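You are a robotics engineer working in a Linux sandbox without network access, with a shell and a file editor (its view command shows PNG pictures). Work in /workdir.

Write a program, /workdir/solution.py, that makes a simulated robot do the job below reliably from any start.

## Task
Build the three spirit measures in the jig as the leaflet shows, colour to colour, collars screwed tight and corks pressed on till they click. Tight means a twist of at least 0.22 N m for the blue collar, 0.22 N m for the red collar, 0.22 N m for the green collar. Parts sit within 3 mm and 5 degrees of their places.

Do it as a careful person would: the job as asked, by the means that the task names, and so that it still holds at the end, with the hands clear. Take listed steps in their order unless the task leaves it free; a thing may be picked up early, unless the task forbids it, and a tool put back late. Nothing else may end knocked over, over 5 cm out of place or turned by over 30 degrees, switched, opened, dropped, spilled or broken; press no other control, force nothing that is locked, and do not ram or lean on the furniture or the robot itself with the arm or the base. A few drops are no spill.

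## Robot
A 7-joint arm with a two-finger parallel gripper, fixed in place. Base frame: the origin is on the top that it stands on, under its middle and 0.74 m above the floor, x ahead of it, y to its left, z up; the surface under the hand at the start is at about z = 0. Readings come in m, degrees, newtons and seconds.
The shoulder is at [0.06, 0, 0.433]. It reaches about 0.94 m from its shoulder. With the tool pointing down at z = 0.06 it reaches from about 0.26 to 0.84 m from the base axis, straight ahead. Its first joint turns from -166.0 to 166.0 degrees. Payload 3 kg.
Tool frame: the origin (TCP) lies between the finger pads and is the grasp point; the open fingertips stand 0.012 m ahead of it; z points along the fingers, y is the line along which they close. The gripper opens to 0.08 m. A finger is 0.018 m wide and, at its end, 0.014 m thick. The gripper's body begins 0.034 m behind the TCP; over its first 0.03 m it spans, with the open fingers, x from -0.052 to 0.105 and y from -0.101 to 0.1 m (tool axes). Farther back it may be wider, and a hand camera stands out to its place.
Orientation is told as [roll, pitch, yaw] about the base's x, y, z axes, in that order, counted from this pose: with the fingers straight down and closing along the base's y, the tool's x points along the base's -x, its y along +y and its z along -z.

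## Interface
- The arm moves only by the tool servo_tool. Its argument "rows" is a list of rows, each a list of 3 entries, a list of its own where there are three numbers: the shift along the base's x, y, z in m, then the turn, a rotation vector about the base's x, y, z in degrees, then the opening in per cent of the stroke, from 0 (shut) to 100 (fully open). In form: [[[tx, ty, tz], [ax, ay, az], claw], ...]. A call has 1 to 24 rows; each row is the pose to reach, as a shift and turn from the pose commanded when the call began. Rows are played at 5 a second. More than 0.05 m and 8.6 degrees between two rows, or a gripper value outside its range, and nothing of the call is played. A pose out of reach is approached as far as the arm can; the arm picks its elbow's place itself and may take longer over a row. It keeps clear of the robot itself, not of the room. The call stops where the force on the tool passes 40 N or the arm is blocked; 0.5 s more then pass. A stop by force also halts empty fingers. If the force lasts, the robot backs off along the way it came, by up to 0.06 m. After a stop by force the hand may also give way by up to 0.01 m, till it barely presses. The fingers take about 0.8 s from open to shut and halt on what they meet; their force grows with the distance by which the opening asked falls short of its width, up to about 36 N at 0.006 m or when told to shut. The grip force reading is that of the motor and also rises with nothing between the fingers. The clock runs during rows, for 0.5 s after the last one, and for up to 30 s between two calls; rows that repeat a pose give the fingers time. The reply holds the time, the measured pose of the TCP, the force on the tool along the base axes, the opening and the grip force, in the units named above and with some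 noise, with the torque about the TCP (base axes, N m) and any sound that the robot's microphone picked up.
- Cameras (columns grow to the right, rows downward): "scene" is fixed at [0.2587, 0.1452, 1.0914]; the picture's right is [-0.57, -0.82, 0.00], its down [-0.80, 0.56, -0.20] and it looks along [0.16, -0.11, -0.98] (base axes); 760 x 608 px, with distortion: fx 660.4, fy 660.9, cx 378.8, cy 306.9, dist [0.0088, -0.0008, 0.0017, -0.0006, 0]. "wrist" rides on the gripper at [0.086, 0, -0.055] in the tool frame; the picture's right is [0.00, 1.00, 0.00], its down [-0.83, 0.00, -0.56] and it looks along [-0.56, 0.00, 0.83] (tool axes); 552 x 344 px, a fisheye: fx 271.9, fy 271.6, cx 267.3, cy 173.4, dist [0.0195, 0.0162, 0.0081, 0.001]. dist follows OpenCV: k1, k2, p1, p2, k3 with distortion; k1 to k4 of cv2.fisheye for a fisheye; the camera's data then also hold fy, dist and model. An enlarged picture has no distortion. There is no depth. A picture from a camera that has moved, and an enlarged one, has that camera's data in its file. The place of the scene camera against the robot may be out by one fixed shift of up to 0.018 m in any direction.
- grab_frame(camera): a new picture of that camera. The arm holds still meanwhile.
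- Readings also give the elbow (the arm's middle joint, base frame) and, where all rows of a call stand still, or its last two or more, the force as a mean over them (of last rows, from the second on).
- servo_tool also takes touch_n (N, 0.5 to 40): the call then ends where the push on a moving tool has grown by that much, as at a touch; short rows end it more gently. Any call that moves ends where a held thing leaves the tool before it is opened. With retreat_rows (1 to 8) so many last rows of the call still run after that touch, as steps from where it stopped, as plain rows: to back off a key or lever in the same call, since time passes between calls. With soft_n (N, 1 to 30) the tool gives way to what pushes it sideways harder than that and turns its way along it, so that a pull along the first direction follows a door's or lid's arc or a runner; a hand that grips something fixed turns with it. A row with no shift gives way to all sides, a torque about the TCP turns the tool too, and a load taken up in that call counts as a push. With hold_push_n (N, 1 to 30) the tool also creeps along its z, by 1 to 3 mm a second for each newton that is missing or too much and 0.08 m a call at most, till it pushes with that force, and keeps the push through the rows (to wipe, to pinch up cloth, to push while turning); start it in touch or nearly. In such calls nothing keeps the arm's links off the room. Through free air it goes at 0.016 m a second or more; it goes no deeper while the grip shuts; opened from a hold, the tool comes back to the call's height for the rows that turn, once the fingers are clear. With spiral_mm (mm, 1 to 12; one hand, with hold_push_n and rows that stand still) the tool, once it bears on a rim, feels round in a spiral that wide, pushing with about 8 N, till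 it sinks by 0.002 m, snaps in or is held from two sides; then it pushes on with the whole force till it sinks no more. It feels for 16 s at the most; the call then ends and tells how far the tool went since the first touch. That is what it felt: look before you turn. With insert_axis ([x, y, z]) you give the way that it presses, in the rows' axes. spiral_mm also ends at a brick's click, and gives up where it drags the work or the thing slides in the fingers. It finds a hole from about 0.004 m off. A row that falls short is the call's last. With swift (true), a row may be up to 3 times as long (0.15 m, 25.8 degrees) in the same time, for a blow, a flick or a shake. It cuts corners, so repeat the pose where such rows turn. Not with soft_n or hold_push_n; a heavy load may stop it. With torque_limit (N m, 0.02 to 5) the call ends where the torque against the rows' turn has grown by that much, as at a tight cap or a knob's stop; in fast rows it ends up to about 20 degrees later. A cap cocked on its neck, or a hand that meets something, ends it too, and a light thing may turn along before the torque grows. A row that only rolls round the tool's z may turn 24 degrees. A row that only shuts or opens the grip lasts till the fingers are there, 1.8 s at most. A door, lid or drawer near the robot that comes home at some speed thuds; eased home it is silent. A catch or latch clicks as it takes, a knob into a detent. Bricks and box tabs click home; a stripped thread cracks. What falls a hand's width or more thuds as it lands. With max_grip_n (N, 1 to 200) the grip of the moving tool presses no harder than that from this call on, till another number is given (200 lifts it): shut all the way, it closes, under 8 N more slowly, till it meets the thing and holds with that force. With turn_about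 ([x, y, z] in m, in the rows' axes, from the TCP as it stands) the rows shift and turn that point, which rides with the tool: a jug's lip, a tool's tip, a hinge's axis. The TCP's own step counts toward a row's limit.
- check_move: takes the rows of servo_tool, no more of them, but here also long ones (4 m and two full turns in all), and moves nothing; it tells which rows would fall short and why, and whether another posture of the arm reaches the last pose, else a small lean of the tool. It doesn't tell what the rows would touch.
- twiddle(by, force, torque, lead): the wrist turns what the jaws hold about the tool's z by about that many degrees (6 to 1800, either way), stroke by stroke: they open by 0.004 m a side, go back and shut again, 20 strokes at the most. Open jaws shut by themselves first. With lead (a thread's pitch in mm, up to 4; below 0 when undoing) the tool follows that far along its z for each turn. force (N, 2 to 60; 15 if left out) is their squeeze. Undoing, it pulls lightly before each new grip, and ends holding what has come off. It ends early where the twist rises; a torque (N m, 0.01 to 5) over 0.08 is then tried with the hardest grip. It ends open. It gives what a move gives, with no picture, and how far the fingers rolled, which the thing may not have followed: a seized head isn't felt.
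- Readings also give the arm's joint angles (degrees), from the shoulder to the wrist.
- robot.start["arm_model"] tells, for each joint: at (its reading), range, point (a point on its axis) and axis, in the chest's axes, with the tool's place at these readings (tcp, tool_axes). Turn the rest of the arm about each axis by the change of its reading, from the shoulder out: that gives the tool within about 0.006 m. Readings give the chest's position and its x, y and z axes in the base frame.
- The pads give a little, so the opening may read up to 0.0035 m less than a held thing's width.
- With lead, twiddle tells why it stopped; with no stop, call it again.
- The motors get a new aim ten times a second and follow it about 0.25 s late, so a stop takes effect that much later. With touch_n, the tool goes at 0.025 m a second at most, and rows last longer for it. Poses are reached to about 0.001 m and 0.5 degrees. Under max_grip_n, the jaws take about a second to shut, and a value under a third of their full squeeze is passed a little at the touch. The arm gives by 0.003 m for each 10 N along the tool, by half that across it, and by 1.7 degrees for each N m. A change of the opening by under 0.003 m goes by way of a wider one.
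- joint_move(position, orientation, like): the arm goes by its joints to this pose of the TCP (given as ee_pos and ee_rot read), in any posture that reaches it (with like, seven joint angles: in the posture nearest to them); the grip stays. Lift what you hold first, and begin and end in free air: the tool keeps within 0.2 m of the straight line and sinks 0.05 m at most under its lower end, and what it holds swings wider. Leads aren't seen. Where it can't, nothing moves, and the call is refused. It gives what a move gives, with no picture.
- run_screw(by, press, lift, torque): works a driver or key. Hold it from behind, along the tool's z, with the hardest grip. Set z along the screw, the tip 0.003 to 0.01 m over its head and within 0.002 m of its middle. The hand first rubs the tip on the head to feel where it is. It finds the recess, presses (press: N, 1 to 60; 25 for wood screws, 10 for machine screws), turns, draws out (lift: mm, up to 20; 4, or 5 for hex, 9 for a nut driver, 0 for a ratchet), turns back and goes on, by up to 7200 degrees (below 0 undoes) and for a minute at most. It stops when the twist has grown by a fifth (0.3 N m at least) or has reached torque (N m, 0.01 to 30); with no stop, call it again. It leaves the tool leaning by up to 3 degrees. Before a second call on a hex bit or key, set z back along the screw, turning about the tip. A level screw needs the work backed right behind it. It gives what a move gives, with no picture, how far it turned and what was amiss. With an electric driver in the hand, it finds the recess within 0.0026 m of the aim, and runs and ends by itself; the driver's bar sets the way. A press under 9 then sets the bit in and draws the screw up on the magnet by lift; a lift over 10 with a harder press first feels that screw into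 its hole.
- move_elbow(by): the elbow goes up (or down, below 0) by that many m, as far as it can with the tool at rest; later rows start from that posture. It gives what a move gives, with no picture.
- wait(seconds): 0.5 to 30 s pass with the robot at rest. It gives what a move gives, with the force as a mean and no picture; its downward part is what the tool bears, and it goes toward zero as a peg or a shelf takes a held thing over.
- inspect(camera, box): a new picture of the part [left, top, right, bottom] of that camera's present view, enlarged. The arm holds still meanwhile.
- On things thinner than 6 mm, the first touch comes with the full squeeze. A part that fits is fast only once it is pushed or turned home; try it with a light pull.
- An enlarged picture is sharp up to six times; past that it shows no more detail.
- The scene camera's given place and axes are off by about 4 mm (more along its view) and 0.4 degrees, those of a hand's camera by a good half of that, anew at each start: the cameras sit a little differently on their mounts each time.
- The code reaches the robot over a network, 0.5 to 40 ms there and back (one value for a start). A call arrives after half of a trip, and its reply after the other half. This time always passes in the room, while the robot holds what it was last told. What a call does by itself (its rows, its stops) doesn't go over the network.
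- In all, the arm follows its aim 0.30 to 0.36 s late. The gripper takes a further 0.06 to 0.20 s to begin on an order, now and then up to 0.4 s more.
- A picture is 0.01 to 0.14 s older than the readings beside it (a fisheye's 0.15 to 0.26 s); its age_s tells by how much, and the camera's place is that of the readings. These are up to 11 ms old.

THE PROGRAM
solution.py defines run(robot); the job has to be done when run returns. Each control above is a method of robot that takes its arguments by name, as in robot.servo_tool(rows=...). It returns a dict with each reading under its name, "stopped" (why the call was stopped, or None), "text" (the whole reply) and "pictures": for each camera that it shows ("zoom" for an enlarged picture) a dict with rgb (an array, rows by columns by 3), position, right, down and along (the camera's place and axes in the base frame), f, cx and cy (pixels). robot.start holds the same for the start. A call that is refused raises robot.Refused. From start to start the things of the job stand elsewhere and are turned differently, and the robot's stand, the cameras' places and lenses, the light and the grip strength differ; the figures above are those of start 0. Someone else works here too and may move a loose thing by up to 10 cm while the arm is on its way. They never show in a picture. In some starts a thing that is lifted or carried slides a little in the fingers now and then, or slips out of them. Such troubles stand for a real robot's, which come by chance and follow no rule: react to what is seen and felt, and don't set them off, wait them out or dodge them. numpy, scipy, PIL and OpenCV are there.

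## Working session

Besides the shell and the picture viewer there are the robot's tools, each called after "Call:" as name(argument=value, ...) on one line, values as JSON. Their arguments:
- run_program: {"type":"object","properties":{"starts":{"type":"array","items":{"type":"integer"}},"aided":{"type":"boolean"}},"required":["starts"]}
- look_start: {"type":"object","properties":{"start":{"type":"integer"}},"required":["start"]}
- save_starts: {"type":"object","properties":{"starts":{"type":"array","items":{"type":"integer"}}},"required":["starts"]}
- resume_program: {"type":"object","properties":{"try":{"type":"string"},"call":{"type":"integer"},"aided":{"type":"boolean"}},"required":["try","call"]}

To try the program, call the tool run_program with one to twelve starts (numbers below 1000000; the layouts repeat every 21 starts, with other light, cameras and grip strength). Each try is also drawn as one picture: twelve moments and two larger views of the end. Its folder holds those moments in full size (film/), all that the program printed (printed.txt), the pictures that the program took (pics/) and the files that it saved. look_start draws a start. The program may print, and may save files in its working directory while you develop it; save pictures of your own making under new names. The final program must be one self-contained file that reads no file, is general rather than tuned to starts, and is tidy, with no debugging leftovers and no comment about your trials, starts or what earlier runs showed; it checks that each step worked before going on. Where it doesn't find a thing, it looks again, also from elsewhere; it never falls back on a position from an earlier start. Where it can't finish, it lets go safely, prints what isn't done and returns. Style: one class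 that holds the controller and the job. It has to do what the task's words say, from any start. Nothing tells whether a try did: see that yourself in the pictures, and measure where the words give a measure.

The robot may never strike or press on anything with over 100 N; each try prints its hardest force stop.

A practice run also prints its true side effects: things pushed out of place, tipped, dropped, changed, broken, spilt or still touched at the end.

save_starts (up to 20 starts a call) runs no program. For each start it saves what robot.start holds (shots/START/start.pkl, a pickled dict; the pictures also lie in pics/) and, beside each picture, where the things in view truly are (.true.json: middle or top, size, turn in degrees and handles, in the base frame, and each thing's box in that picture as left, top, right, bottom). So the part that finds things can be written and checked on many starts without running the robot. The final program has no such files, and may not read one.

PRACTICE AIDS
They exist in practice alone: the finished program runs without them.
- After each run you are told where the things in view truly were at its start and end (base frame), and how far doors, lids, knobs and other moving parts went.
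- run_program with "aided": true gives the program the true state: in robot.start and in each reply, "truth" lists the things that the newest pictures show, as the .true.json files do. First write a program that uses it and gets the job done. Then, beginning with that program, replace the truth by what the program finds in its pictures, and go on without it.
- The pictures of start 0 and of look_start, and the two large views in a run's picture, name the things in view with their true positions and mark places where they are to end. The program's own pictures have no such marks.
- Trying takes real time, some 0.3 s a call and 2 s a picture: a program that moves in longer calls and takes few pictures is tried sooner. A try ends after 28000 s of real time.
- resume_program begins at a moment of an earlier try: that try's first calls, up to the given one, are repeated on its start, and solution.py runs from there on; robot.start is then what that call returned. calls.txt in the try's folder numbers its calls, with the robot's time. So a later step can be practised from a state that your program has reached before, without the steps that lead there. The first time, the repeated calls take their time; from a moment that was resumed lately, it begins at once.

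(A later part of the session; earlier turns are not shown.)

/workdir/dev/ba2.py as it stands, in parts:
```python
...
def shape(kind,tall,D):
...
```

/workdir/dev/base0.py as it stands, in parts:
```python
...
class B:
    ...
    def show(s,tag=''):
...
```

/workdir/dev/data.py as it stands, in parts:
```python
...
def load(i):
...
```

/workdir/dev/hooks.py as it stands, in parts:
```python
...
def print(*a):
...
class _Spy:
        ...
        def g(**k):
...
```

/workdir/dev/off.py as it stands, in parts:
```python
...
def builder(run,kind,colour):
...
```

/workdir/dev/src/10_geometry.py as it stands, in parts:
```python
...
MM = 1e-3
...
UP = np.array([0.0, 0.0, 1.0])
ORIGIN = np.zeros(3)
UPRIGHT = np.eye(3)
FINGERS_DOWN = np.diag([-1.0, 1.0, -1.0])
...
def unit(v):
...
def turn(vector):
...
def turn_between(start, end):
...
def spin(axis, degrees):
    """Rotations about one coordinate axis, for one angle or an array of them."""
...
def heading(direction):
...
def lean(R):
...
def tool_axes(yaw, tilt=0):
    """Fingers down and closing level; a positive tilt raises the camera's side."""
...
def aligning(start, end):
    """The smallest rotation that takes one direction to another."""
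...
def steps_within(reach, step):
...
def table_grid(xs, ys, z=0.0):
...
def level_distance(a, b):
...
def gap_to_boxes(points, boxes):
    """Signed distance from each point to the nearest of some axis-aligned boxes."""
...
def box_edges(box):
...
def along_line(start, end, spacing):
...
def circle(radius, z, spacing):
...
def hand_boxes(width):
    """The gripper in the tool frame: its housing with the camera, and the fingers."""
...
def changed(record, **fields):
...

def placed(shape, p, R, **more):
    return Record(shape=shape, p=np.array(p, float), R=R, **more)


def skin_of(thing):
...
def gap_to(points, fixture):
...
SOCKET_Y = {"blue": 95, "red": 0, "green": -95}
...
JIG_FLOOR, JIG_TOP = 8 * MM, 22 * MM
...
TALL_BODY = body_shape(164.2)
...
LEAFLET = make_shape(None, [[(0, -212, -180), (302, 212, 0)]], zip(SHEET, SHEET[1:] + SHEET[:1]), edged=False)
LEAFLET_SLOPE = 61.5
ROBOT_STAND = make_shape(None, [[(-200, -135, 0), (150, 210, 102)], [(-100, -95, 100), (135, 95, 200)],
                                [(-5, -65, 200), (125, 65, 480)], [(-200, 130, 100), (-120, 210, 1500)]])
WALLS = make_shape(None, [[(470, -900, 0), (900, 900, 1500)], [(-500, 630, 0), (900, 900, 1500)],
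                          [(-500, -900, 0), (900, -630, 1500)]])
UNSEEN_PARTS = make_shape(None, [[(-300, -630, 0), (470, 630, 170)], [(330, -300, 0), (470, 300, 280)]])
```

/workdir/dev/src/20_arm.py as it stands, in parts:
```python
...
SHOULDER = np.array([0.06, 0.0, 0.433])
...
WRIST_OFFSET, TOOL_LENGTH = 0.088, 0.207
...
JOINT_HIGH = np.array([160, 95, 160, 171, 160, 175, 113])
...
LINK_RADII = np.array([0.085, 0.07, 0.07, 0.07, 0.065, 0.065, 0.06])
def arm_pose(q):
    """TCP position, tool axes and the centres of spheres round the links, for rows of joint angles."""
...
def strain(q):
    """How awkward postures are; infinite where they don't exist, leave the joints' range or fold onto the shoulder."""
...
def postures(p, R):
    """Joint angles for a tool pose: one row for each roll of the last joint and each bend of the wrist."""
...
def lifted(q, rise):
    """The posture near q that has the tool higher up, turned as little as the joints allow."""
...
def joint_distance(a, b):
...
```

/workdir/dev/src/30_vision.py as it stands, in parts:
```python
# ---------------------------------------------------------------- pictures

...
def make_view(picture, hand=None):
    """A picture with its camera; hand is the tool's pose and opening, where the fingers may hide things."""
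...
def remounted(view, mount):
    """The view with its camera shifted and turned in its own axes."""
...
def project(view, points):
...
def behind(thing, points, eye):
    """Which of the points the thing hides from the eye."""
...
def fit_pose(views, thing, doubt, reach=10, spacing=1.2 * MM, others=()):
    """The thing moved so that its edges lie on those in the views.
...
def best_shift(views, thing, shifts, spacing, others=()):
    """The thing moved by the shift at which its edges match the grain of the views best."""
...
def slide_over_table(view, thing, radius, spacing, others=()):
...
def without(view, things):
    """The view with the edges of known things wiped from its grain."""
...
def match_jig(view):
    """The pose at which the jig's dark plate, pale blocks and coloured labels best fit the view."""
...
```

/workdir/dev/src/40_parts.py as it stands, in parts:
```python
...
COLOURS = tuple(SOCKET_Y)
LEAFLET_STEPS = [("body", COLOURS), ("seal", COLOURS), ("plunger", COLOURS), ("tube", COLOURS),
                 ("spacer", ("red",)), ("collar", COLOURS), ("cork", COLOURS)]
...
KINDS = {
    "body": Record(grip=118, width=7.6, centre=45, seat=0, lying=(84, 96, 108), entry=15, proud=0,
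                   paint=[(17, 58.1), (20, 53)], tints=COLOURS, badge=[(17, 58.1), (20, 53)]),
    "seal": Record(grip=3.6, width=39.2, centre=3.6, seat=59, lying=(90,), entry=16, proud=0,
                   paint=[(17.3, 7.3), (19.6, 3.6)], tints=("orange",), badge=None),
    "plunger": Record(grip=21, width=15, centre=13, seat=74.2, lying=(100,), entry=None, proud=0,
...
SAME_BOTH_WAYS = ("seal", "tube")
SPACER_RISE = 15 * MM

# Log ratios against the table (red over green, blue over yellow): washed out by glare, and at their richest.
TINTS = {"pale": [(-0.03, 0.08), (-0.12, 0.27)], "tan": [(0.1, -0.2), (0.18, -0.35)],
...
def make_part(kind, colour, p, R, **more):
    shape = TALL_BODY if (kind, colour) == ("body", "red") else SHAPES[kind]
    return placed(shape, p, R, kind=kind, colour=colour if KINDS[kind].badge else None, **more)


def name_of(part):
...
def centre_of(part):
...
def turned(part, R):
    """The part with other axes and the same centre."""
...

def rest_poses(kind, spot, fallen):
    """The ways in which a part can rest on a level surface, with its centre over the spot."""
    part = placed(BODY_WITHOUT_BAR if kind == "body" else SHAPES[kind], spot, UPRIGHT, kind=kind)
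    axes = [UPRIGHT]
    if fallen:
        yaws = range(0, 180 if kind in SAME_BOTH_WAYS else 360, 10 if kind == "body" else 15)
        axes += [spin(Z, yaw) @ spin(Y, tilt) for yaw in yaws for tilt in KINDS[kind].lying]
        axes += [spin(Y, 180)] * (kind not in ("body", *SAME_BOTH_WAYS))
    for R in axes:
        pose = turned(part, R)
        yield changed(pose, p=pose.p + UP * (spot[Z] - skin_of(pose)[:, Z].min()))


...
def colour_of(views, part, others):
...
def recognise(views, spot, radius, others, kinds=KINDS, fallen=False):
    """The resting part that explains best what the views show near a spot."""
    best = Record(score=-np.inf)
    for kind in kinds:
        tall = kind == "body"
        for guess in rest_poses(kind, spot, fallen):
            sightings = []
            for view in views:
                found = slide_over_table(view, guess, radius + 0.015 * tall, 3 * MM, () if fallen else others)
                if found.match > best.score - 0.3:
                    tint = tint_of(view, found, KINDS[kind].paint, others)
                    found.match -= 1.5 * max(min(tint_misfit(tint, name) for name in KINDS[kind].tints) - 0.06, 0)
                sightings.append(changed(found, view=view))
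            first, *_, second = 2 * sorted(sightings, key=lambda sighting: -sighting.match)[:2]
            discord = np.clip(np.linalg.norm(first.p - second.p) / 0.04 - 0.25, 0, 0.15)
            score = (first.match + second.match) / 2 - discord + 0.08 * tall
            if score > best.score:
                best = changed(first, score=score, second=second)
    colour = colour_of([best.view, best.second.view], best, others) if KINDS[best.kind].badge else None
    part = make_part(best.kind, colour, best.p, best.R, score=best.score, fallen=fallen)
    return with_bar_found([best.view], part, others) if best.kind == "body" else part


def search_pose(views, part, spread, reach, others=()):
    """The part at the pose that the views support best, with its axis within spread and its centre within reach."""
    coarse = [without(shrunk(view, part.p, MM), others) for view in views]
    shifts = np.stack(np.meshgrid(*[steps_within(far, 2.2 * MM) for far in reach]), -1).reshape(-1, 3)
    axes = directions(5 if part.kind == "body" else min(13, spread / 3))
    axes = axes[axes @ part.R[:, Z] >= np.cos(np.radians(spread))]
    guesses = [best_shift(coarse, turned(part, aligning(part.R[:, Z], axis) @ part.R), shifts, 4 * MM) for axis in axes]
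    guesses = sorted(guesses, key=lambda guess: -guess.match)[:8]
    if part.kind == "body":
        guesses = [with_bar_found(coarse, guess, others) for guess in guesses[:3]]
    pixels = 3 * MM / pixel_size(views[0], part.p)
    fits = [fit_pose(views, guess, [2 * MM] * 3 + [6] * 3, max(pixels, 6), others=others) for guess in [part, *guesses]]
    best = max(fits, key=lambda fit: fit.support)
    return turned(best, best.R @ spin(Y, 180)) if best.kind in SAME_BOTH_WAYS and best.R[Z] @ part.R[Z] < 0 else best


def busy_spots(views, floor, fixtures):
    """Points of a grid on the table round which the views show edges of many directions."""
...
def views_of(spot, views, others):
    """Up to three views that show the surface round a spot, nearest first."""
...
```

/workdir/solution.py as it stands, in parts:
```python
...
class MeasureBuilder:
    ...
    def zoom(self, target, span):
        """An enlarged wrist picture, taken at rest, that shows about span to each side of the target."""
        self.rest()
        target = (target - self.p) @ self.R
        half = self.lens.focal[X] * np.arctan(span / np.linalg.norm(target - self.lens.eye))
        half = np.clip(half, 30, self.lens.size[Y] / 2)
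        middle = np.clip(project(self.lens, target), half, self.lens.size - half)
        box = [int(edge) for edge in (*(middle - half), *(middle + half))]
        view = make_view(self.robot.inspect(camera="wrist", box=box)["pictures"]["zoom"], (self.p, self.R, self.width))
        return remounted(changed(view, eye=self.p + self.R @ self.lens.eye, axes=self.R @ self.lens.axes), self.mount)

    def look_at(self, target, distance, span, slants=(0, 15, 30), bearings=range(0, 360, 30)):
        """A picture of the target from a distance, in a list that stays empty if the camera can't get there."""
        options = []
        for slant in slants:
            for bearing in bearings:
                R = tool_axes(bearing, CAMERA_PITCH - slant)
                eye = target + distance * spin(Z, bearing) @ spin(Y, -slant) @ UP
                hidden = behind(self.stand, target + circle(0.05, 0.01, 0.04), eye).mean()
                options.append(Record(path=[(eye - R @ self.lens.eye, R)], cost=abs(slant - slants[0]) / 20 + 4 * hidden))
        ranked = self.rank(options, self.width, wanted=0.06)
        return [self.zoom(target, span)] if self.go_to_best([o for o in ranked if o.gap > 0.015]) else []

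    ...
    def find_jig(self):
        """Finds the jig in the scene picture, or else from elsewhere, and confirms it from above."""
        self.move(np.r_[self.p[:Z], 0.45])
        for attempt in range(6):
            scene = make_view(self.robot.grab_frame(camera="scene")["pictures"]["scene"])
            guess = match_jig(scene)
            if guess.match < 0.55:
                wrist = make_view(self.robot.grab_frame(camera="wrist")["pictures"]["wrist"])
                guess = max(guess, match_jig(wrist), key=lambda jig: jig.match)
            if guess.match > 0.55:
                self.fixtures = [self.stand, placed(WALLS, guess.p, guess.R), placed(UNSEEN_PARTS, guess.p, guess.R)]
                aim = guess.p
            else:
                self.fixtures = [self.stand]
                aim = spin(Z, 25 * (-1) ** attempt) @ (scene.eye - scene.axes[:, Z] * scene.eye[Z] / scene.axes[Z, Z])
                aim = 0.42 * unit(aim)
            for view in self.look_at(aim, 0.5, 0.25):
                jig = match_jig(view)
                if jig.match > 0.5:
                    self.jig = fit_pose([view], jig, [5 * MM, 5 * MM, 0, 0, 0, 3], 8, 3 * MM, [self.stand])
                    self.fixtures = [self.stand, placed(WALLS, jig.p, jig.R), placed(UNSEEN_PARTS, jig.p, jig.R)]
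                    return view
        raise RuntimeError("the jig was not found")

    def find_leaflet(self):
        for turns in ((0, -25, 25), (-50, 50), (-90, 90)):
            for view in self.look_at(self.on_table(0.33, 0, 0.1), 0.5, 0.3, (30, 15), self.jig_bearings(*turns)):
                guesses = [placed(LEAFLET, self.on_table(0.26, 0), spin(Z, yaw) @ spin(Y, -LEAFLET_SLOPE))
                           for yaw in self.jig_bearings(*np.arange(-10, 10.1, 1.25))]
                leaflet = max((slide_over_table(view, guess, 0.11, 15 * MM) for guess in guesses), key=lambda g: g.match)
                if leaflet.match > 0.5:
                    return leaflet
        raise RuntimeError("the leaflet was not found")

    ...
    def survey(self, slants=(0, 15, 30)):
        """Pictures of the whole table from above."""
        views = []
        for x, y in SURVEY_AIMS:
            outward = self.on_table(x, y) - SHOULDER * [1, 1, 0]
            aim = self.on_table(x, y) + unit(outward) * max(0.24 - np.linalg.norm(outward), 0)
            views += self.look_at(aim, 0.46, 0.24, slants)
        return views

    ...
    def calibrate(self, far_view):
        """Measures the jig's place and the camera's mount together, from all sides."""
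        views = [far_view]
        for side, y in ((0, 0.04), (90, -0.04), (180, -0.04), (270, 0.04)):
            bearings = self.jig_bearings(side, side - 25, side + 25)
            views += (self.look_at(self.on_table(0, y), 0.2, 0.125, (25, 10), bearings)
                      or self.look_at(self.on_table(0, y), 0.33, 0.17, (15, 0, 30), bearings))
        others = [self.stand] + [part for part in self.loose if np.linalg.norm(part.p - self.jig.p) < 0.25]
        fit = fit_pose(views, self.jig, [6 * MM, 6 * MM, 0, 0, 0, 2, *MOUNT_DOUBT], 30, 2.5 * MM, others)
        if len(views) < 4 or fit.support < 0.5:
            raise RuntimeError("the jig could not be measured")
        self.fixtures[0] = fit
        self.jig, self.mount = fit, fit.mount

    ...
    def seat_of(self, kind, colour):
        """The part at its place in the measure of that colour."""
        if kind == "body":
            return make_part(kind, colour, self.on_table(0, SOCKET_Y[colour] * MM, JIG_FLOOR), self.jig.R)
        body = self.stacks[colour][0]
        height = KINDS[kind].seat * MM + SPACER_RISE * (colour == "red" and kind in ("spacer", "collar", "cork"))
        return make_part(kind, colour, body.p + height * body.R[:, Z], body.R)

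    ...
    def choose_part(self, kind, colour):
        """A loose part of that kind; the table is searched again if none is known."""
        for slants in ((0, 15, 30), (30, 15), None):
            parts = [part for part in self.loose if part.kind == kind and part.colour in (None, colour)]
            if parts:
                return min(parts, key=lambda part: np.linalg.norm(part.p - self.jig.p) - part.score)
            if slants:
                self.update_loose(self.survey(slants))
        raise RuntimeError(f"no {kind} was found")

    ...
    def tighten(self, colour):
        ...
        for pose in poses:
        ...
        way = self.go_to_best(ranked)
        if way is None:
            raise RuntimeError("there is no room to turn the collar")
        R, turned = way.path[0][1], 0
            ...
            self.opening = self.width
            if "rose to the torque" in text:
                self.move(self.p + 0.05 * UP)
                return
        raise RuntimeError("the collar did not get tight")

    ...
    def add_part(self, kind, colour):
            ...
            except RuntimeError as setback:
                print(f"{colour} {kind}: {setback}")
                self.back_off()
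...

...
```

```bash
cd /workdir && python - <<'E'
import json,glob,pickle,numpy as np,re,ast
for run in [f'020_start{i}' for i in range(1,10)]+['018_start0','017_start0']:
    i=int(run.split('start')[1])
    T=[]
    for f in sorted(glob.glob(f'/workdir/shots/{i}/pics/*.true.json')):
        for t in json.load(open(f)):
            if not any(np.allclose(t['centre'],u['centre']) for u in T): T.append(t)
    try: L=[l for l in open(f'runs/{run}/log.txt') if '] loose' in l][0]
    except Exception as e: print(run,e); continue
    P=ast.literal_eval(L[L.index('[('):])
    far=[]
    for t in T:
        if 'jig' in t['name'] or 'leaf' in t['name']: continue
        d=min(np.linalg.norm(np.array(p[2])/1e3-t['centre'][:2]) for p in P)
        if d>0.008: far.append((t['name'],round(d,3)))
    print(run,len(T),len(P),far)
E
grep -c "=====" runs/020_start*/log.txt; grep -h "slipped\|left the tool" runs/0*/log.txt | head; sed -n 1,60p runs/020_start8/log.txt | cut -c1-220
```

```text
runs/020_start1/log.txt:3
runs/020_start2/log.txt:12
runs/020_start3/log.txt:3
runs/020_start4/log.txt:9
runs/020_start5/log.txt:2
runs/020_start6/log.txt:6
runs/020_start7/log.txt:18
runs/020_start8/log.txt:19
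runs/020_start9/log.txt:3
[178 355] joint_move STOP the held thing left the tool thud [0.348, 0.3255, 0.2424] [0.1, 0.2, 0.4] 0.0
[178 355] red seal: the seal slipped out of the fingers
[103 194] green body: the body slipped out of the fingers
[6 10]     fit001 find_jig jig p [262.1 299.5   0. ] d [0.1 1.5 0. ] rot [0.  0.  0.2] sup 0.84
[33 51] loose 19 [('seal', None, [345, 536], 0.93), ('seal', None, [171, 743], 0.93), ('seal', None, [337, 616], 0.93), ('spacer', None, [283, -194], 0.93), ('collar', 'red', [463, 134], 0.89), ('collar', 'blue', [332, 3
[46 87]     fit002 calibrate jig p [265.3 300.    0. ] d [3.2 0.5 0. ] rot [ 0.   0.  -0.4] sup 0.83 mount [-0.52  2.58  0.55 -0.19  0.1   0.4   0.47]
[46 87] ===== blue body call 46
[48 96]     way fetch 36 cost 0.5 gap 128 tilt 0 [  69   33    6  110   -5   38 -182]
[51 99]     recognise body blue 0.85 [2.4 0.  0. ]
[51 99]     fit003 sight_part body p [226.9 605.2   0. ] d [-0.2 -0.6  0. ] rot [0.  0.  0.5] sup 0.81
[57 112]     way deliver 2 cost 0.3 gap 99 tilt 0 [  64   13   -2  148    0   19 -125]
[59 113]     fit004 measure_load body p [-1.000e-01  1.000e-01  1.257e+02] d [0.1 0.1 0.7] rot [ 0.1 -0.2 -0.7] sup 0.80
[70 126] servo_tool STOP stopped in row 6: touch None [0.264, 0.3944, 0.1328] [0.5, -0.1, 1.0] 0.0071
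[70 126]   body touched True short -0.9 None
[74 130]     fit005 check_seat body p [264.6 394.4   7.4] d [-1.   0.4 -0.6] rot [-0.   0.1  0.4] sup 0.81
[74 130]     fit006 measure_body body p [265.1 394.4   8. ] d [-0.5  0.4  0. ] rot [ 0.  -0.1  0.3] sup 0.78
[74 130]   seat [-1.   0.4 -0.6] lean 0.1 support 0.81
[74 130] ===== red body call 74
[76 137]     way fetch 27 cost 1.3 gap 37 tilt 0 [  52   62   -4   54    4   64 -122]
[79 140]     recognise body red 0.80 [ 1.7 -1.7  0. ]
[79 140]     fit007 sight_part body p [572.3 597.5   0. ] d [-0.2 -0.3  0. ] rot [ 0.   0.  -0.2] sup 0.72
[86 159] like [ 58.   1.  -3. 162.  -1.  16. -74.] [46.0, 1.5, 9.2, 162.4, -1.3, 16.3, -73.5]
[86 159]     way deliver 2 cost 0.9 gap 49 tilt 0 [ 58   1  -3 162  -1  16 -74]
[88 160]     fit008 measure_load body p [ -0.6   0.2 141.4] d [0.5 0.2 0.8] rot [-0.1 -0.1  0.6] sup 0.79
[92 165]   body touched False short -0.8 None
[96 169]     fit009 check_seat body p [264.6 300.9   8. ] d [-0.7  0.9 -0. ] rot [0.5 0.5 0.4] sup 0.81
[96 169]     fit010 measure_body body p [265.2 300.3   8. ] d [-0.1  0.4  0. ] rot [ 0.  -0.1 -0.2] sup 0.74
[96 169]   seat [-0.7  0.9 -0. ] lean 0.7 support 0.81
[96 169] ===== green body call 96
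[98 185]     way fetch 2 cost 6.7 gap 73 tilt 32 [  58   58    8   77   -6   14 -185]
[101 187]     recognise body green 0.97 [ 2.3 -3.1  0. ]
[101 187]     fit011 sight_part body p [439.5 779.6   0. ] d [ 0.1 -0.3  0. ] rot [ 0.  0. -2.] sup 0.80
[109 207] REFUSED joint_move it found no way there; nothing moved [62.6, 11.0, -9.8, 137.8, 97.8, 9.5, -53.4] [ 71. -12. -24. 168. 149.   9.  14.]
[112 215]     way deliver 2 cost 4.0 gap 5 tilt 32 [ 42   7   6 154 -12  50  -5]
[114 216]     fit012 measure_load body p [-65.9  -0.  106.9] d [ 0.3 -0.   0.4] rot [ 0.5 -0.2 -0.2] sup 0.81
[120 224] servo_tool STOP stopped in row 5: touch None [0.2653, 0.2057, 0.1334] [-0.5, -0.3, 1.4] 0.007
[120 224]   body touched True short -0.2 None
[124 227]     fit013 check_seat body p [265.5 205.4   7.4] d [ 0.5 -0.6 -0.6] rot [ 0.3  0.  -1.3] sup 0.83
[124 227]     fit014 measure_body body p [265.5 205.3   8. ] d [ 0.6 -0.7  0. ] rot [ 0.1 -0.2  0.3] sup 0.80
[124 227]   seat [ 0.5 -0.6 -0.6] lean 0.3 support 0.83
[124 227] ===== blue seal call 124
[126 234]     way fetch 36 cost 2.3 gap 17 tilt 0 [ 58  46   4 110  -6  25 -14]
[129 237]     recognise seal None 0.91 [3.5 0.  0. ]
[129 237]     fit015 sight_part seal p [348.5 536.3   0. ] d [ 0.2 -0.   0. ] rot [0. 0. 0.] sup 0.64
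[136 253]     way deliver 27 cost 1.9 gap 28 tilt 0 [ 58  11   4 148  -2  21   4]
[138 254]     fit016 measure_load seal p [-0.9  0.  14.4] d [-0.3  0.   0.4] rot [-0.  -0.2 -0. ] sup 0.81
[138 254]     fit017 measure_body body p [265.6 395.1   8. ] d [0.5 0.8 0. ] rot [-0.3  0.1  0.2] sup 0.74
[140 258]   seal touched False short -0.3 None
[144 261]     fit018 check_seat seal p [265.6 395.5  65.3] d [-0.1  0.1 -1.7] rot [ 0.4 -0.1  0. ] sup 0.95
[144 261]   seat [-0.1  0.1 -1.7] lean 0.1 support 0.95
[144 261] ===== red seal call 144
[147 268]     way fetch 36 cost 2.8 gap 17 tilt 0 [65 54  1 92 -2 34  7]
[150 271]     recognise seal None 0.80 [ 3.5 -1.4  0. ]
[150 271]     fit019 sight_part seal p [340.3 614.5   0. ] d [0.3 0.1 0. ] rot [0. 0. 0.] sup 0.64
[157 286]     way deliver 36 cost 2.6 gap 40 tilt 0 [ 54  -1   2 163   0  19  16]
[159 288]     fit020 measure_load seal p [-0.4  0.1 15.7] d [-0.2  0.1  0.7] rot [ 0.6 -0.1  0. ] sup 0.79
[159 288]     fit021 measure_body body p [266.  300.5   8. ] d [0.8 0.1 0. ] rot [-0.1  0.2  0. ] sup 0.78
[161 291]   seal touched False short 0.5 None
[165 295]     fit022 check_seat seal p [266.  300.4  65.6] d [-0.1 -0.2 -1.4] rot [-1.9 -0.6 -0. ] sup 0.42
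[165 295]   seat [-0.1 -0.2 -1.4] lean 2.0 support 0.42
[165 295] ===== green seal call 165
[168 305]     way fetch 57 cost 4.2 gap 16 tilt 12 [  82   60    0   82  -11   27 -149]
[171 308]     recognise seal None 0.95 [ 2.8 -2.1  0. ]Traceback (most recent call last):
  File "<stdin>", line 7, in <module>
  File "<stdin>", line 7, in <genexpr>
TypeError: string indices must be integers, not 'str'
```

```bash
cd /workdir && python - <<'E'
import json,glob,pickle,numpy as np,re,ast
for run in [f'020_start{i}' for i in range(1,10)]+['018_start0','017_start0']:
    i=int(run.split('start')[1])
    T=[]
    for f in sorted(glob.glob(f'/workdir/shots/{i}/pics/*.true.json')):
        d=json.load(open(f)); d=d if isinstance(d,list) else d['things']
        for t in d:
            if not any(np.allclose(t['centre'],u['centre']) for u in T): T.append(t)
    try: L=[l for l in open(f'runs/{run}/log.txt') if '] loose' in l][0]
    except Exception as e: print(run,e); continue
    P=ast.literal_eval(L[L.index('[('):])
    far=[]
    for t in T:
        if 'jig' in t['name'] or 'leaf' in t['name']: continue
        d=min(np.linalg.norm(np.array(p[2])/1e3-t['centre'][:2]) for p in P)
        if d>0.008: far.append((t['name'],round(d,3)))
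    print(run,len(T),len(P),far)
E
ls runs/020_start8 | grep -v fit | head -20; cat runs/020_start8/printed.txt | head
```

```text
020_start1 16 19 []
020_start2 16 19 []
020_start3 16 19 []
020_start4 16 19 []
020_start5 16 19 []
020_start6 16 19 []
020_start7 16 19 [('blue valve body', np.float64(0.009)), ('sight tube', np.float64(0.009)), ('red valve body', np.float64(0.01)), ('red collar', np.float64(0.008))]
020_start8 16 19 []
020_start9 16 19 []
018_start0 16 19 []
017_start0 list index out of range
calls.txt
dev.pkl
film
film.png
log.txt
pics
printed.txt
solution.py
real 1519 s cpu 232
```

```bash
cd /workdir/dev && cat > src/50_motion.py <<'E'
# ---------------------------------------------------------------- the controller and the job

class MeasureBuilder:
    """Drives the arm, keeps a model of the table and works through the leaflet.

    A part is loose, the load (kept in the tool frame), on the stack of its measure, or the stray:
    let go, dropped or missed, and not seen again yet. A step that goes wrong raises RuntimeError.
    """

    def __init__(self, robot):
        self.robot = robot
        self.random = np.random.default_rng(1)
        self.stand = placed(ROBOT_STAND, ORIGIN, UPRIGHT)
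        self.fixtures = [self.stand]
        self.jig = self.load = self.stray = None
        self.loose = []
        self.stacks = {colour: [] for colour in COLOURS}
        self.clicked = False
        self.mount = np.zeros(6)
        self.note(robot.start)
        self.opening = min(self.width, FULL_OPENING)
        lens = make_view(robot.grab_frame(camera="wrist")["pictures"]["wrist"])
        self.lens = changed(lens, eye=(lens.eye - self.p) @ self.R, axes=self.R.T @ lens.axes)

    # ------------------------------------------------------------ moving

    def note(self, reply):
        self.reply = reply
        self.p = np.array(reply["ee_pos"], float)
        self.R = Rotation.from_euler("xyz", reply["ee_rot"], degrees=True).as_matrix() @ FINGERS_DOWN
        self.joints = np.array(reply["joint angles"], float)
        self.width = reply["gripper_width"]
        self.clicked |= any(sound in str(reply.get("heard")) for sound in ("snap", "click"))
        if self.load is not None and self.width < 2.5 * MM:
            self.stray, self.load = self.carried(), None
            raise RuntimeError(f"the {self.stray.kind} is not in the fingers")

    def carried(self):
        """The load in the base frame."""
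        return changed(self.load, p=self.p + self.R @ self.load.p, R=self.R @ self.load.R)

    def row(self, shift=ORIGIN, swing=ORIGIN):
        return [shift.tolist(), swing.tolist(), float(100 * self.opening / FULL_OPENING)]

    def servo(self, p, R=None, step=0.03, **options):
        """Moves the tool along a straight line; tells whether the robot ended the move early."""
        shift, swing = p - self.p, ORIGIN if R is None else turn_between(self.R, R)
        count = min(23, int(max(np.linalg.norm(shift) / step, np.linalg.norm(swing) / 8)) + 1)
        rows = [self.row(shift * share, swing * share) for share in np.arange(1, count + 1) / count]
        self.note(self.robot.servo_tool(rows=rows + rows[-1:], **options))
        return bool(self.reply["stopped"])

    def move(self, p, R=None, **options):
        """A straight move that has to arrive."""
        if self.servo(p, R, **options):
            raise RuntimeError(f"a move was stopped: {self.reply['stopped']}")
        if np.linalg.norm(p - self.p) > 6 * MM:
            raise RuntimeError("a move fell short")

    def settle(self, p, R, tolerance):
        """Creeps up on a pose, since the joints stick a little."""
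        for _ in range(15):
            error, twist = p - self.p, turn_between(self.R, R)
            if np.hypot(error[X], error[Y]) < tolerance and abs(error[Z]) < 2 * tolerance and max(abs(twist)) < 0.6:
                return
            self.move(self.p + error / 2, turn(twist / 2) @ self.R)

    def set_opening(self, opening, **options):
        self.opening = min(opening, FULL_OPENING)
        self.note(self.robot.servo_tool(rows=[self.row()] * 2, **options))

    def let_go(self):
        """Opens the fingers a little, easing the grip first so that it doesn't flick the part."""
        self.set_opening(0, max_grip_n=2)
        self.stray, self.load = self.carried(), None
        self.set_opening(self.width + 12 * MM)

    # ------------------------------------------------------------ planning

    def built(self):
        return [part for stack in self.stacks.values() for part in stack]

    def parts(self):
        return self.loose + self.built()

    def clearance(self, q, width, ignore=(), with_load=True):
        """For each row of joint angles, how far the arm, the hand and its load stay from everything else."""
        p, R, links = arm_pose(q)
        boxes = hand_boxes(width)
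        hand = np.vstack([along_line(*edge, 15 * MM) for box in boxes for edge in box_edges(box)])
        load = skin_of(self.load) if with_load and self.load is not None else np.empty((0, 3))
        points = np.vstack([hand, load]) @ R.transpose(0, 2, 1) + p[:, None]
        at_tip = np.r_[hand[:, Z] > -25 * MM, np.ones(len(load))]
        gap = np.minimum((points[..., Z] + 15 * MM * at_tip).min(axis=1), (links[..., Z] - LINK_RADII).min(axis=1))
        for fixture in self.fixtures:
            near = gap_to(p, fixture) < 0.25
            gap = np.minimum(gap, (gap_to(links, fixture) - LINK_RADII).min(axis=1))
            gap[near] = np.minimum(gap[near], gap_to(points[near], fixture).min(axis=1))
        others = [skin_of(part) for part in self.parts() if not any(part is skipped for skipped in ignore)]
        if others:
            others = cKDTree(np.vstack(others))
            gap = np.minimum(gap, (others.query(links)[0] - LINK_RADII).min(axis=1))
            if len(load):
                gap = np.minimum(gap, others.query(points[:, len(hand):])[0].min(axis=1) - 3 * MM)
            for i, near in enumerate(others.query_ball_point(p - 0.05 * R[:, :, Z], 0.17)):
                gap[i] = gap_to_boxes((others.data[near] - p[i]) @ R[i], boxes).min(initial=gap[i])
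        return gap

    def cruising_height(self, p):
        """How high the TCP has to be to pass over loose parts that someone may have shifted."""
        hang = 15 * MM if self.load is None else np.linalg.norm(skin_of(self.load), axis=1).max()
        heights = [skin_of(part)[:, Z].max() - 0.8 * np.maximum(level_distance(p, part.p) - 0.15, 0)
                   for part in self.loose]
        return np.max([np.zeros(len(p)), *heights], axis=0) + hang + 15 * MM

    def rank(self, options, ignore=(), wanted=20 * MM):
        """The options whose path of poses the hand can follow at their opening without touching anything, best first."""
        feasible = []
        for option in options:
            q = np.stack([postures(p, R) for p, R in option.path])
            cost = strain(q).max(axis=0) + np.nan_to_num(joint_distance(q[0], self.joints)) / 150
            if np.isfinite(cost.min()):
                q = q[:, cost.argmin()]
                gap = self.clearance(q, option.opening, ignore, with_load=False).min()
                if gap > MM:
                    cost = option.cost + cost.min() + 6 * max(1 - gap / wanted, 0) ** 2
                    feasible.append(changed(option, joints=q[0], gap=gap, cost=cost))
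        return by_cost(feasible)

    def waypoints(self, start, goal):
        """Postures to pass through: above both ends of a journey, and scattered between them."""
        ladders = [[start], [goal]]
        for ladder in ladders:
            for rise in (0.04, 0.05, 0.06, 0.08):
                ladder.append(lifted(ladder[-1], rise))
        first, last = ladders[0][-1], ladders[1][-1]
        scattered = first + self.random.uniform(0, 1, (300, 1)) * (last - first) + self.random.normal(0, 20, (300, 7))
        scattered = scattered[np.isfinite(strain(scattered))]
        steepest = np.argsort(arm_pose(scattered)[1][:, Z, Z])[:25]
        return np.vstack([ladders[0][1:], ladders[1][1:], scattered[steepest]])

    def route(self, goal, cruising):
        """The shortest chain of postures to the goal that keeps clear of everything, or None."""
        nodes = np.vstack([self.joints, goal, self.waypoints(self.joints, goal)])
        ends, end_gaps = arm_pose(nodes[:2])[0], self.clearance(nodes[:2], self.width)

        def clear(q):
            p = arm_pose(q)[0]
            needed = np.minimum(0.6 * end_gaps, end_gaps - MM) + 0.15 * np.linalg.norm(p[:, None] - ends, axis=-1)
            climb = ends[:, Z] - 0.02 + 0.7 * level_distance(p[:, None], ends)
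            high = p[:, Z] >= np.minimum(climb.min(axis=1), self.cruising_height(p)) * cruising
            return high & (self.clearance(q, self.width) >= np.minimum(needed.min(axis=1), 0.05))

        nodes = np.vstack([nodes[:2], nodes[2:][clear(nodes[2:])]])
        lengths = joint_distance(nodes[:, None], nodes[None]) + 10
        checked = set()
        for _ in range(80):
            distances, before = shortest_path(lengths, directed=False, indices=1, return_predecessors=True)
            if not np.isfinite(distances[0]):
                break
            chain = [0]
            while chain[-1] != 1:
                chain.append(before[chain[-1]])
            for a, b in zip(chain, chain[1:]):
                if (a, b) not in checked:
                    if not clear(np.linspace(nodes[a], nodes[b], int(lengths[a, b] / 2.5))).all():
                        lengths[a, b] = lengths[b, a] = np.inf
                        break
                    checked.add((a, b))
            else:
                return nodes[chain]
        return None

    def hop(self, start, end):
        """Goes by the joints from one posture to the next, in two halves if the robot refuses; tells if it arrived."""
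        (p,), (R,), _ = arm_pose(end[None])
        angles = Rotation.from_matrix(R @ FINGERS_DOWN).as_euler("xyz", degrees=True)
        try:
            self.note(self.robot.joint_move(position=p.tolist(), orientation=angles.tolist(), like=end.tolist()))
        except self.robot.Refused:
            middle = (start + end) / 2
            return joint_distance(start, end) > 10 and self.hop(start, middle) and self.hop(middle, end)
        if self.reply["stopped"]:
            raise RuntimeError(f"a move was stopped: {self.reply['stopped']}")
        return joint_distance(self.joints, end) < 30

    def follow(self, chain):
        """Goes through the postures in hops short enough to stay on the lines between them."""
        legs = [np.linspace(start, end, int(joint_distance(start, end) / 60) + 2) for start, end in zip(chain, chain[1:])]
        return all(self.hop(start, end) for leg in legs for start, end in zip(leg, leg[1:]))

    def go_to_best(self, ranked):
        """Travels to the start of the first option that can be reached, and returns that option or None."""
        for attempt, option in enumerate((ranked[:5] * 4)[:10]):
            chain = self.route(option.joints, cruising=attempt < 2)
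            if chain is not None and self.follow(chain):
                return option
        return None

E
cat > src/60_looking.py <<'E'
    # ------------------------------------------------------------ looking

    def zoom(self, target, span):
        """An enlarged wrist picture, taken at rest, that shows about span to each side of the target."""
        self.note(self.robot.wait(seconds=0.7))
        target = (target - self.p) @ self.R
        half = self.lens.focal[X] * np.arctan(span / np.linalg.norm(target - self.lens.eye))
        half = np.clip(half, 30, self.lens.size[Y] / 2)
        middle = np.clip(project(self.lens, target), half, self.lens.size - half)
        box = [int(edge) for edge in (*(middle - half), *(middle + half))]
        view = make_view(self.robot.inspect(camera="wrist", box=box)["pictures"]["zoom"], (self.p, self.R, self.width))
        return remounted(changed(view, eye=self.p + self.R @ self.lens.eye, axes=self.R @ self.lens.axes), self.mount)

    def look_at(self, target, distance, span, slants=(0, 15, 30), bearings=range(0, 360, 30)):
        """A picture of the target from a distance, in a list that stays empty if the camera can't get there."""
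        options = []
        for slant in slants:
            for bearing in bearings:
                R = tool_axes(bearing, CAMERA_PITCH - slant)
                eye = target + distance * spin(Z, bearing) @ spin(Y, -slant) @ UP
                hidden = behind(self.stand, target + circle(0.05, 0.01, 0.04), eye).mean()
                cost = abs(slant - slants[0]) / 20 + 4 * hidden
                options.append(Record(path=[(eye - R @ self.lens.eye, R)], opening=self.width, cost=cost))
        ranked = [option for option in self.rank(options, wanted=0.06) if option.gap > 0.015]
        return [self.zoom(target, span)] if self.go_to_best(ranked) else []

    def look_round(self, target, distance, span, slants):
        """Pictures of the target from three sides, other ones each time; from farther off if there is no room."""
        views, first = [], self.random.uniform(0, 120)
        for further in (0, 0.08, 0.16):
            for side in (0, 120, 240) if len(views) < 2 else ():
                views += self.look_at(target, distance + further, span, slants, first + side + np.arange(0, 90, 20))
        return views

    def on_table(self, x, y, z=0.0):
        return self.jig.p + self.jig.R @ [x, y, z]

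    def jig_bearings(self, *turns):
        return heading(self.jig.R[:, X]) + np.array(turns)

    def find_jig(self):
        """Finds the jig in the scene picture, or else from elsewhere, and confirms it from above."""
        self.servo(np.r_[self.p[:Z], 0.45])
        for attempt in range(6):
            scene = make_view(self.robot.grab_frame(camera="scene")["pictures"]["scene"])
            guess = match_jig(scene)
            if guess.match < 0.55:
                wrist = make_view(self.robot.grab_frame(camera="wrist")["pictures"]["wrist"])
                guess = max(guess, match_jig(wrist), key=lambda jig: jig.match)
            if guess.match > 0.55:
                self.fixtures = [self.stand, placed(WALLS, guess.p, guess.R), placed(UNSEEN_PARTS, guess.p, guess.R)]
                aim = guess.p
            else:
                self.fixtures = [self.stand]
                aim = spin(Z, 25 * (-1) ** attempt) @ (scene.eye - scene.axes[:, Z] * scene.eye[Z] / scene.axes[Z, Z])
                aim = 0.42 * unit(aim)
            for view in self.look_at(aim, 0.5, 0.25):
                jig = match_jig(view)
                if jig.match > 0.5:
                    self.jig = fit_pose([view], jig, [5 * MM, 5 * MM, 0, 0, 0, 3], 8, 3 * MM, [self.stand])
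                    self.fixtures = [self.stand, placed(WALLS, jig.p, jig.R), placed(UNSEEN_PARTS, jig.p, jig.R)]
                    return view
        raise RuntimeError("the jig was not found")

    def find_leaflet(self):
        for turns in ((0, -25, 25), (-50, 50), (-90, 90)):
            for view in self.look_at(self.on_table(0.33, 0, 0.1), 0.5, 0.3, (30, 15), self.jig_bearings(*turns)):
                guesses = [placed(LEAFLET, self.on_table(0.26, 0), spin(Z, yaw) @ spin(Y, -LEAFLET_SLOPE))
                           for yaw in self.jig_bearings(*np.arange(-10, 10.1, 1.25))]
                leaflet = max((slide_over_table(view, guess, 0.11, 15 * MM) for guess in guesses), key=lambda g: g.match)
                if leaflet.match > 0.5:
                    return leaflet
        raise RuntimeError("the leaflet was not found")

    def survey(self, slants=(0, 15, 30)):
        """Pictures of the whole table from above."""
        views = []
        for x, y in SURVEY_AIMS:
            outward = self.on_table(x, y) - SHOULDER * [1, 1, 0]
            aim = self.on_table(x, y) + unit(outward) * max(0.24 - np.linalg.norm(outward), 0)
            views += self.look_at(aim, 0.46, 0.24, slants)
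        return views

    def calibrate(self, far_view):
        """Measures the jig's place and the camera's mount together, from all sides."""
        views = [far_view]
        for side, y in ((0, 0.04), (90, -0.04), (180, -0.04), (270, 0.04)):
            bearings = self.jig_bearings(side, side - 25, side + 25)
            views += (self.look_at(self.on_table(0, y), 0.2, 0.125, (25, 10), bearings)
                      or self.look_at(self.on_table(0, y), 0.33, 0.17, (15, 0, 30), bearings))
        others = [self.stand] + [part for part in self.loose if level_distance(part.p, self.jig.p) < 0.25]
        fit = fit_pose(views, self.jig, [6 * MM, 6 * MM, 0, 0, 0, 2, *MOUNT_DOUBT], 30, 2.5 * MM, others)
        if len(views) < 4 or fit.support < 0.5:
            raise RuntimeError("the jig could not be measured")
        self.fixtures[0] = self.jig = fit
        self.mount = fit.mount

    def take_stock(self):
        """Finds the jig, the leaflet and the parts."""
        self.loose, self.mount = [], np.zeros(6)
        far_view = self.find_jig()
        leaflet = self.find_leaflet()
        views = self.survey()
        self.fixtures = [self.jig, self.stand, placed(WALLS, self.jig.p, self.jig.R), leaflet]
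        self.count_standing(views)
        self.calibrate(far_view)
        self.count_standing([remounted(view, self.mount) for view in views])
        if self.missing_kinds():
            self.count_standing(self.survey((30, 15)))
        return True

    # ------------------------------------------------------------ keeping track of the parts

    def missing_kinds(self):
        known = [part.kind for part in self.parts() if part.sure]
        return [kind for kind, colours in LEAFLET_STEPS if known.count(kind) < len(colours)]

    def neighbours(self, part):
        """What may hide the part from a camera close by."""
        return [self.jig, self.stand] + [other for other in self.parts() if other is not part and other.sure
                                         and level_distance(other.p, part.p) < 0.17]

    def forget(self, part):
        self.loose = [other for other in self.loose if other is not part]

    def is_new(self, part):
        """Whether one of the part's kind is missing and no loose part is known to be where it is."""
        return part.kind in self.missing_kinds() and all(
            np.linalg.norm(centre_of(part) - centre_of(other)) > 0.02 for other in self.loose if other.sure)

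    def adopt(self, part):
        """Adds a part to the model, in place of the nearest of its kind that is in doubt."""
        doubtful = [other for other in self.loose if other.kind == part.kind and not other.sure]
        self.forget(min(doubtful, key=lambda other: level_distance(other.p, part.p), default=None))
        self.loose.append(part)

    def confirm_loose(self, views):
        """Corrects the places of the loose parts by the views; those that they fail to show stay on as doubtful."""
        scenery = self.fixtures + self.built()
        shifts = table_grid(*[steps_within(10 * MM, 1.2 * MM)] * 2).reshape(-1, 3)
        for part in self.loose:
            showing = views_of(part.p, views, scenery)
            if showing:
                part.sure = max(best_shift([view], part, shifts, 3 * MM, scenery).match for view in showing) > 0.35
                if part.sure and not part.studied:
                    part.p = best_shift(showing, part, shifts, 3 * MM, scenery).p

    def candidates(self, views, fallen):
        """What the views may show of the missing parts, likeliest first."""
        self.confirm_loose(views)
        kinds, scenery = self.missing_kinds(), self.fixtures + self.built()
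        views = [without(view, [self.jig, *(part for part in self.parts() if part.sure)]) for view in views]
        floor = table_grid(np.arange(-0.35, 0.46, 4 * MM), np.arange(-0.62, 0.62, 4 * MM), 0.012)
        spots = [*busy_spots(views, floor @ self.jig.R.T + self.jig.p, self.fixtures)]
        spots += [self.on_table(*spot) for spot in SPOTS_ON_JIG if fallen]
        found = []
        for spot in spots if kinds else ():
            showing = views_of(spot, views, self.fixtures)
            if showing:
                found.append(recognise(showing, spot, 0.026, scenery, kinds, fallen))
        return sorted(found, key=lambda part: -part.score)

    def count_standing(self, views):
        for part in self.candidates(views, fallen=False):
            if part.score > 0.45 and min(gap_to(part.p, fixture) for fixture in self.fixtures) > 5 * MM:
                if self.is_new(part):
                    self.adopt(part)

    def count_fallen(self, views):
        """Adds the missing parts that a close look confirms, however they lie."""
        for guess in self.candidates(views, fallen=True)[:4]:
            if guess.score > 0.2 and self.is_new(guess):
                part = self.study(guess)
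                if part.support > 0.45 and self.is_new(part):
                    self.adopt(part)

    def study(self, guess):
        """A part at the pose that close pictures from several sides show."""
        others = self.neighbours(guess)
        self.loose.append(guess)
        try:
            views = self.look_round(centre_of(guess), 0.2, 0.04 + guess.shape.height / 2, (35, 20, 50))
        finally:
            self.forget(guess)
        if len(views) < 2:
            return changed(guess, support=0)
        part = search_pose(views, guess, 25 if guess.kind == "body" else 180, [11 * MM] * 3, others)
        colour = colour_of(views, part, others) if part.colour else None
        return make_part(part.kind, colour, part.p, part.R, support=part.support, studied=True)

E
cat > src/70_job.py <<'E'
    # ------------------------------------------------------------ picking up

    def choose_part(self, kind, colour):
        """The loose part of that kind and colour to take next; the table is searched again if none is known."""
        for searched in (False, True):
            parts = [part for part in self.loose if part.sure and part.kind == kind and part.colour in (None, colour)]
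            if parts:
                return min(parts, key=lambda part: level_distance(part.p, self.jig.p) + lean(part.R) / 90)
            if not searched:
                self.loose = [part for part in self.loose if part.kind != kind or not part.sure]
                self.count_fallen(self.survey(self.random.permutation([0, 15, 30])))
        raise RuntimeError(f"no {kind} was found")

    def grasp_option(self, part, R):
        """The way down onto a part with the tool in these axes, and the load that it gives."""
        kind, skin = KINDS[part.kind], skin_of(part)
        skew = abs(R[:, Y] @ part.R[:, Z])
        height = kind.grip if skew < ASKEW or part.kind == "body" else kind.centre
        p = part.p + (height * MM + SPACER_RISE * (part.shape is TALL_BODY)) * part.R[:, Z] + 7 * MM * UP
        foot = max(skin[:, Z].min(), 0)
        p[Z] = max(p[Z], foot + (12 * abs(R[Z, Z]) + 9 * abs(R[Z, X]) + 1.5) * MM)
        stems = [skin_of(body)[:, Z].max() for body in self.built() if level_distance(body.p, centre_of(part)) < 0.025]
        rise = max(skin[:, Z].max() + 0.045 - p[Z], 0.06, max(stems, default=0) + 0.02 - foot)
        load = changed(part, p=(part.p - p) @ R, R=R.T @ part.R, tries=0)
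        x, y, z = skin_of(load).T
        opening = min(2 * abs(y[np.hypot(x, z) < 0.025]).max() + 17 * MM, FULL_OPENING)
        return Record(path=[(p + share * rise * UP, R) for share in (1, 0.5, 0.2, 0)], opening=opening, load=load,
                      cost=lean(-R) / 10 + 25 * skew, fits=gap_to_boxes(skin_of(load), hand_boxes(opening)).min() > 2 * MM)

    def grasps(self, part, colour):
        """The ways to take a part, best first; it counts how well the part can then be put in place."""
        standing = abs(part.R[Z, Z]) > 0.99
        ranked = []
        for tilt in GRASP_TILTS:
            yaws = heading(part.R[:, Z]) + np.arange(0, 360, 10)
            options = [self.grasp_option(part, tool_axes(yaw, tilt)) for yaw in yaws]
            onward = None
            for option in self.rank([option for option in options if option.fits], [part])[:None if standing else 4]:
                if onward is None or part.kind == "body" or not standing:
                    ways = self.placements(option.load, colour)
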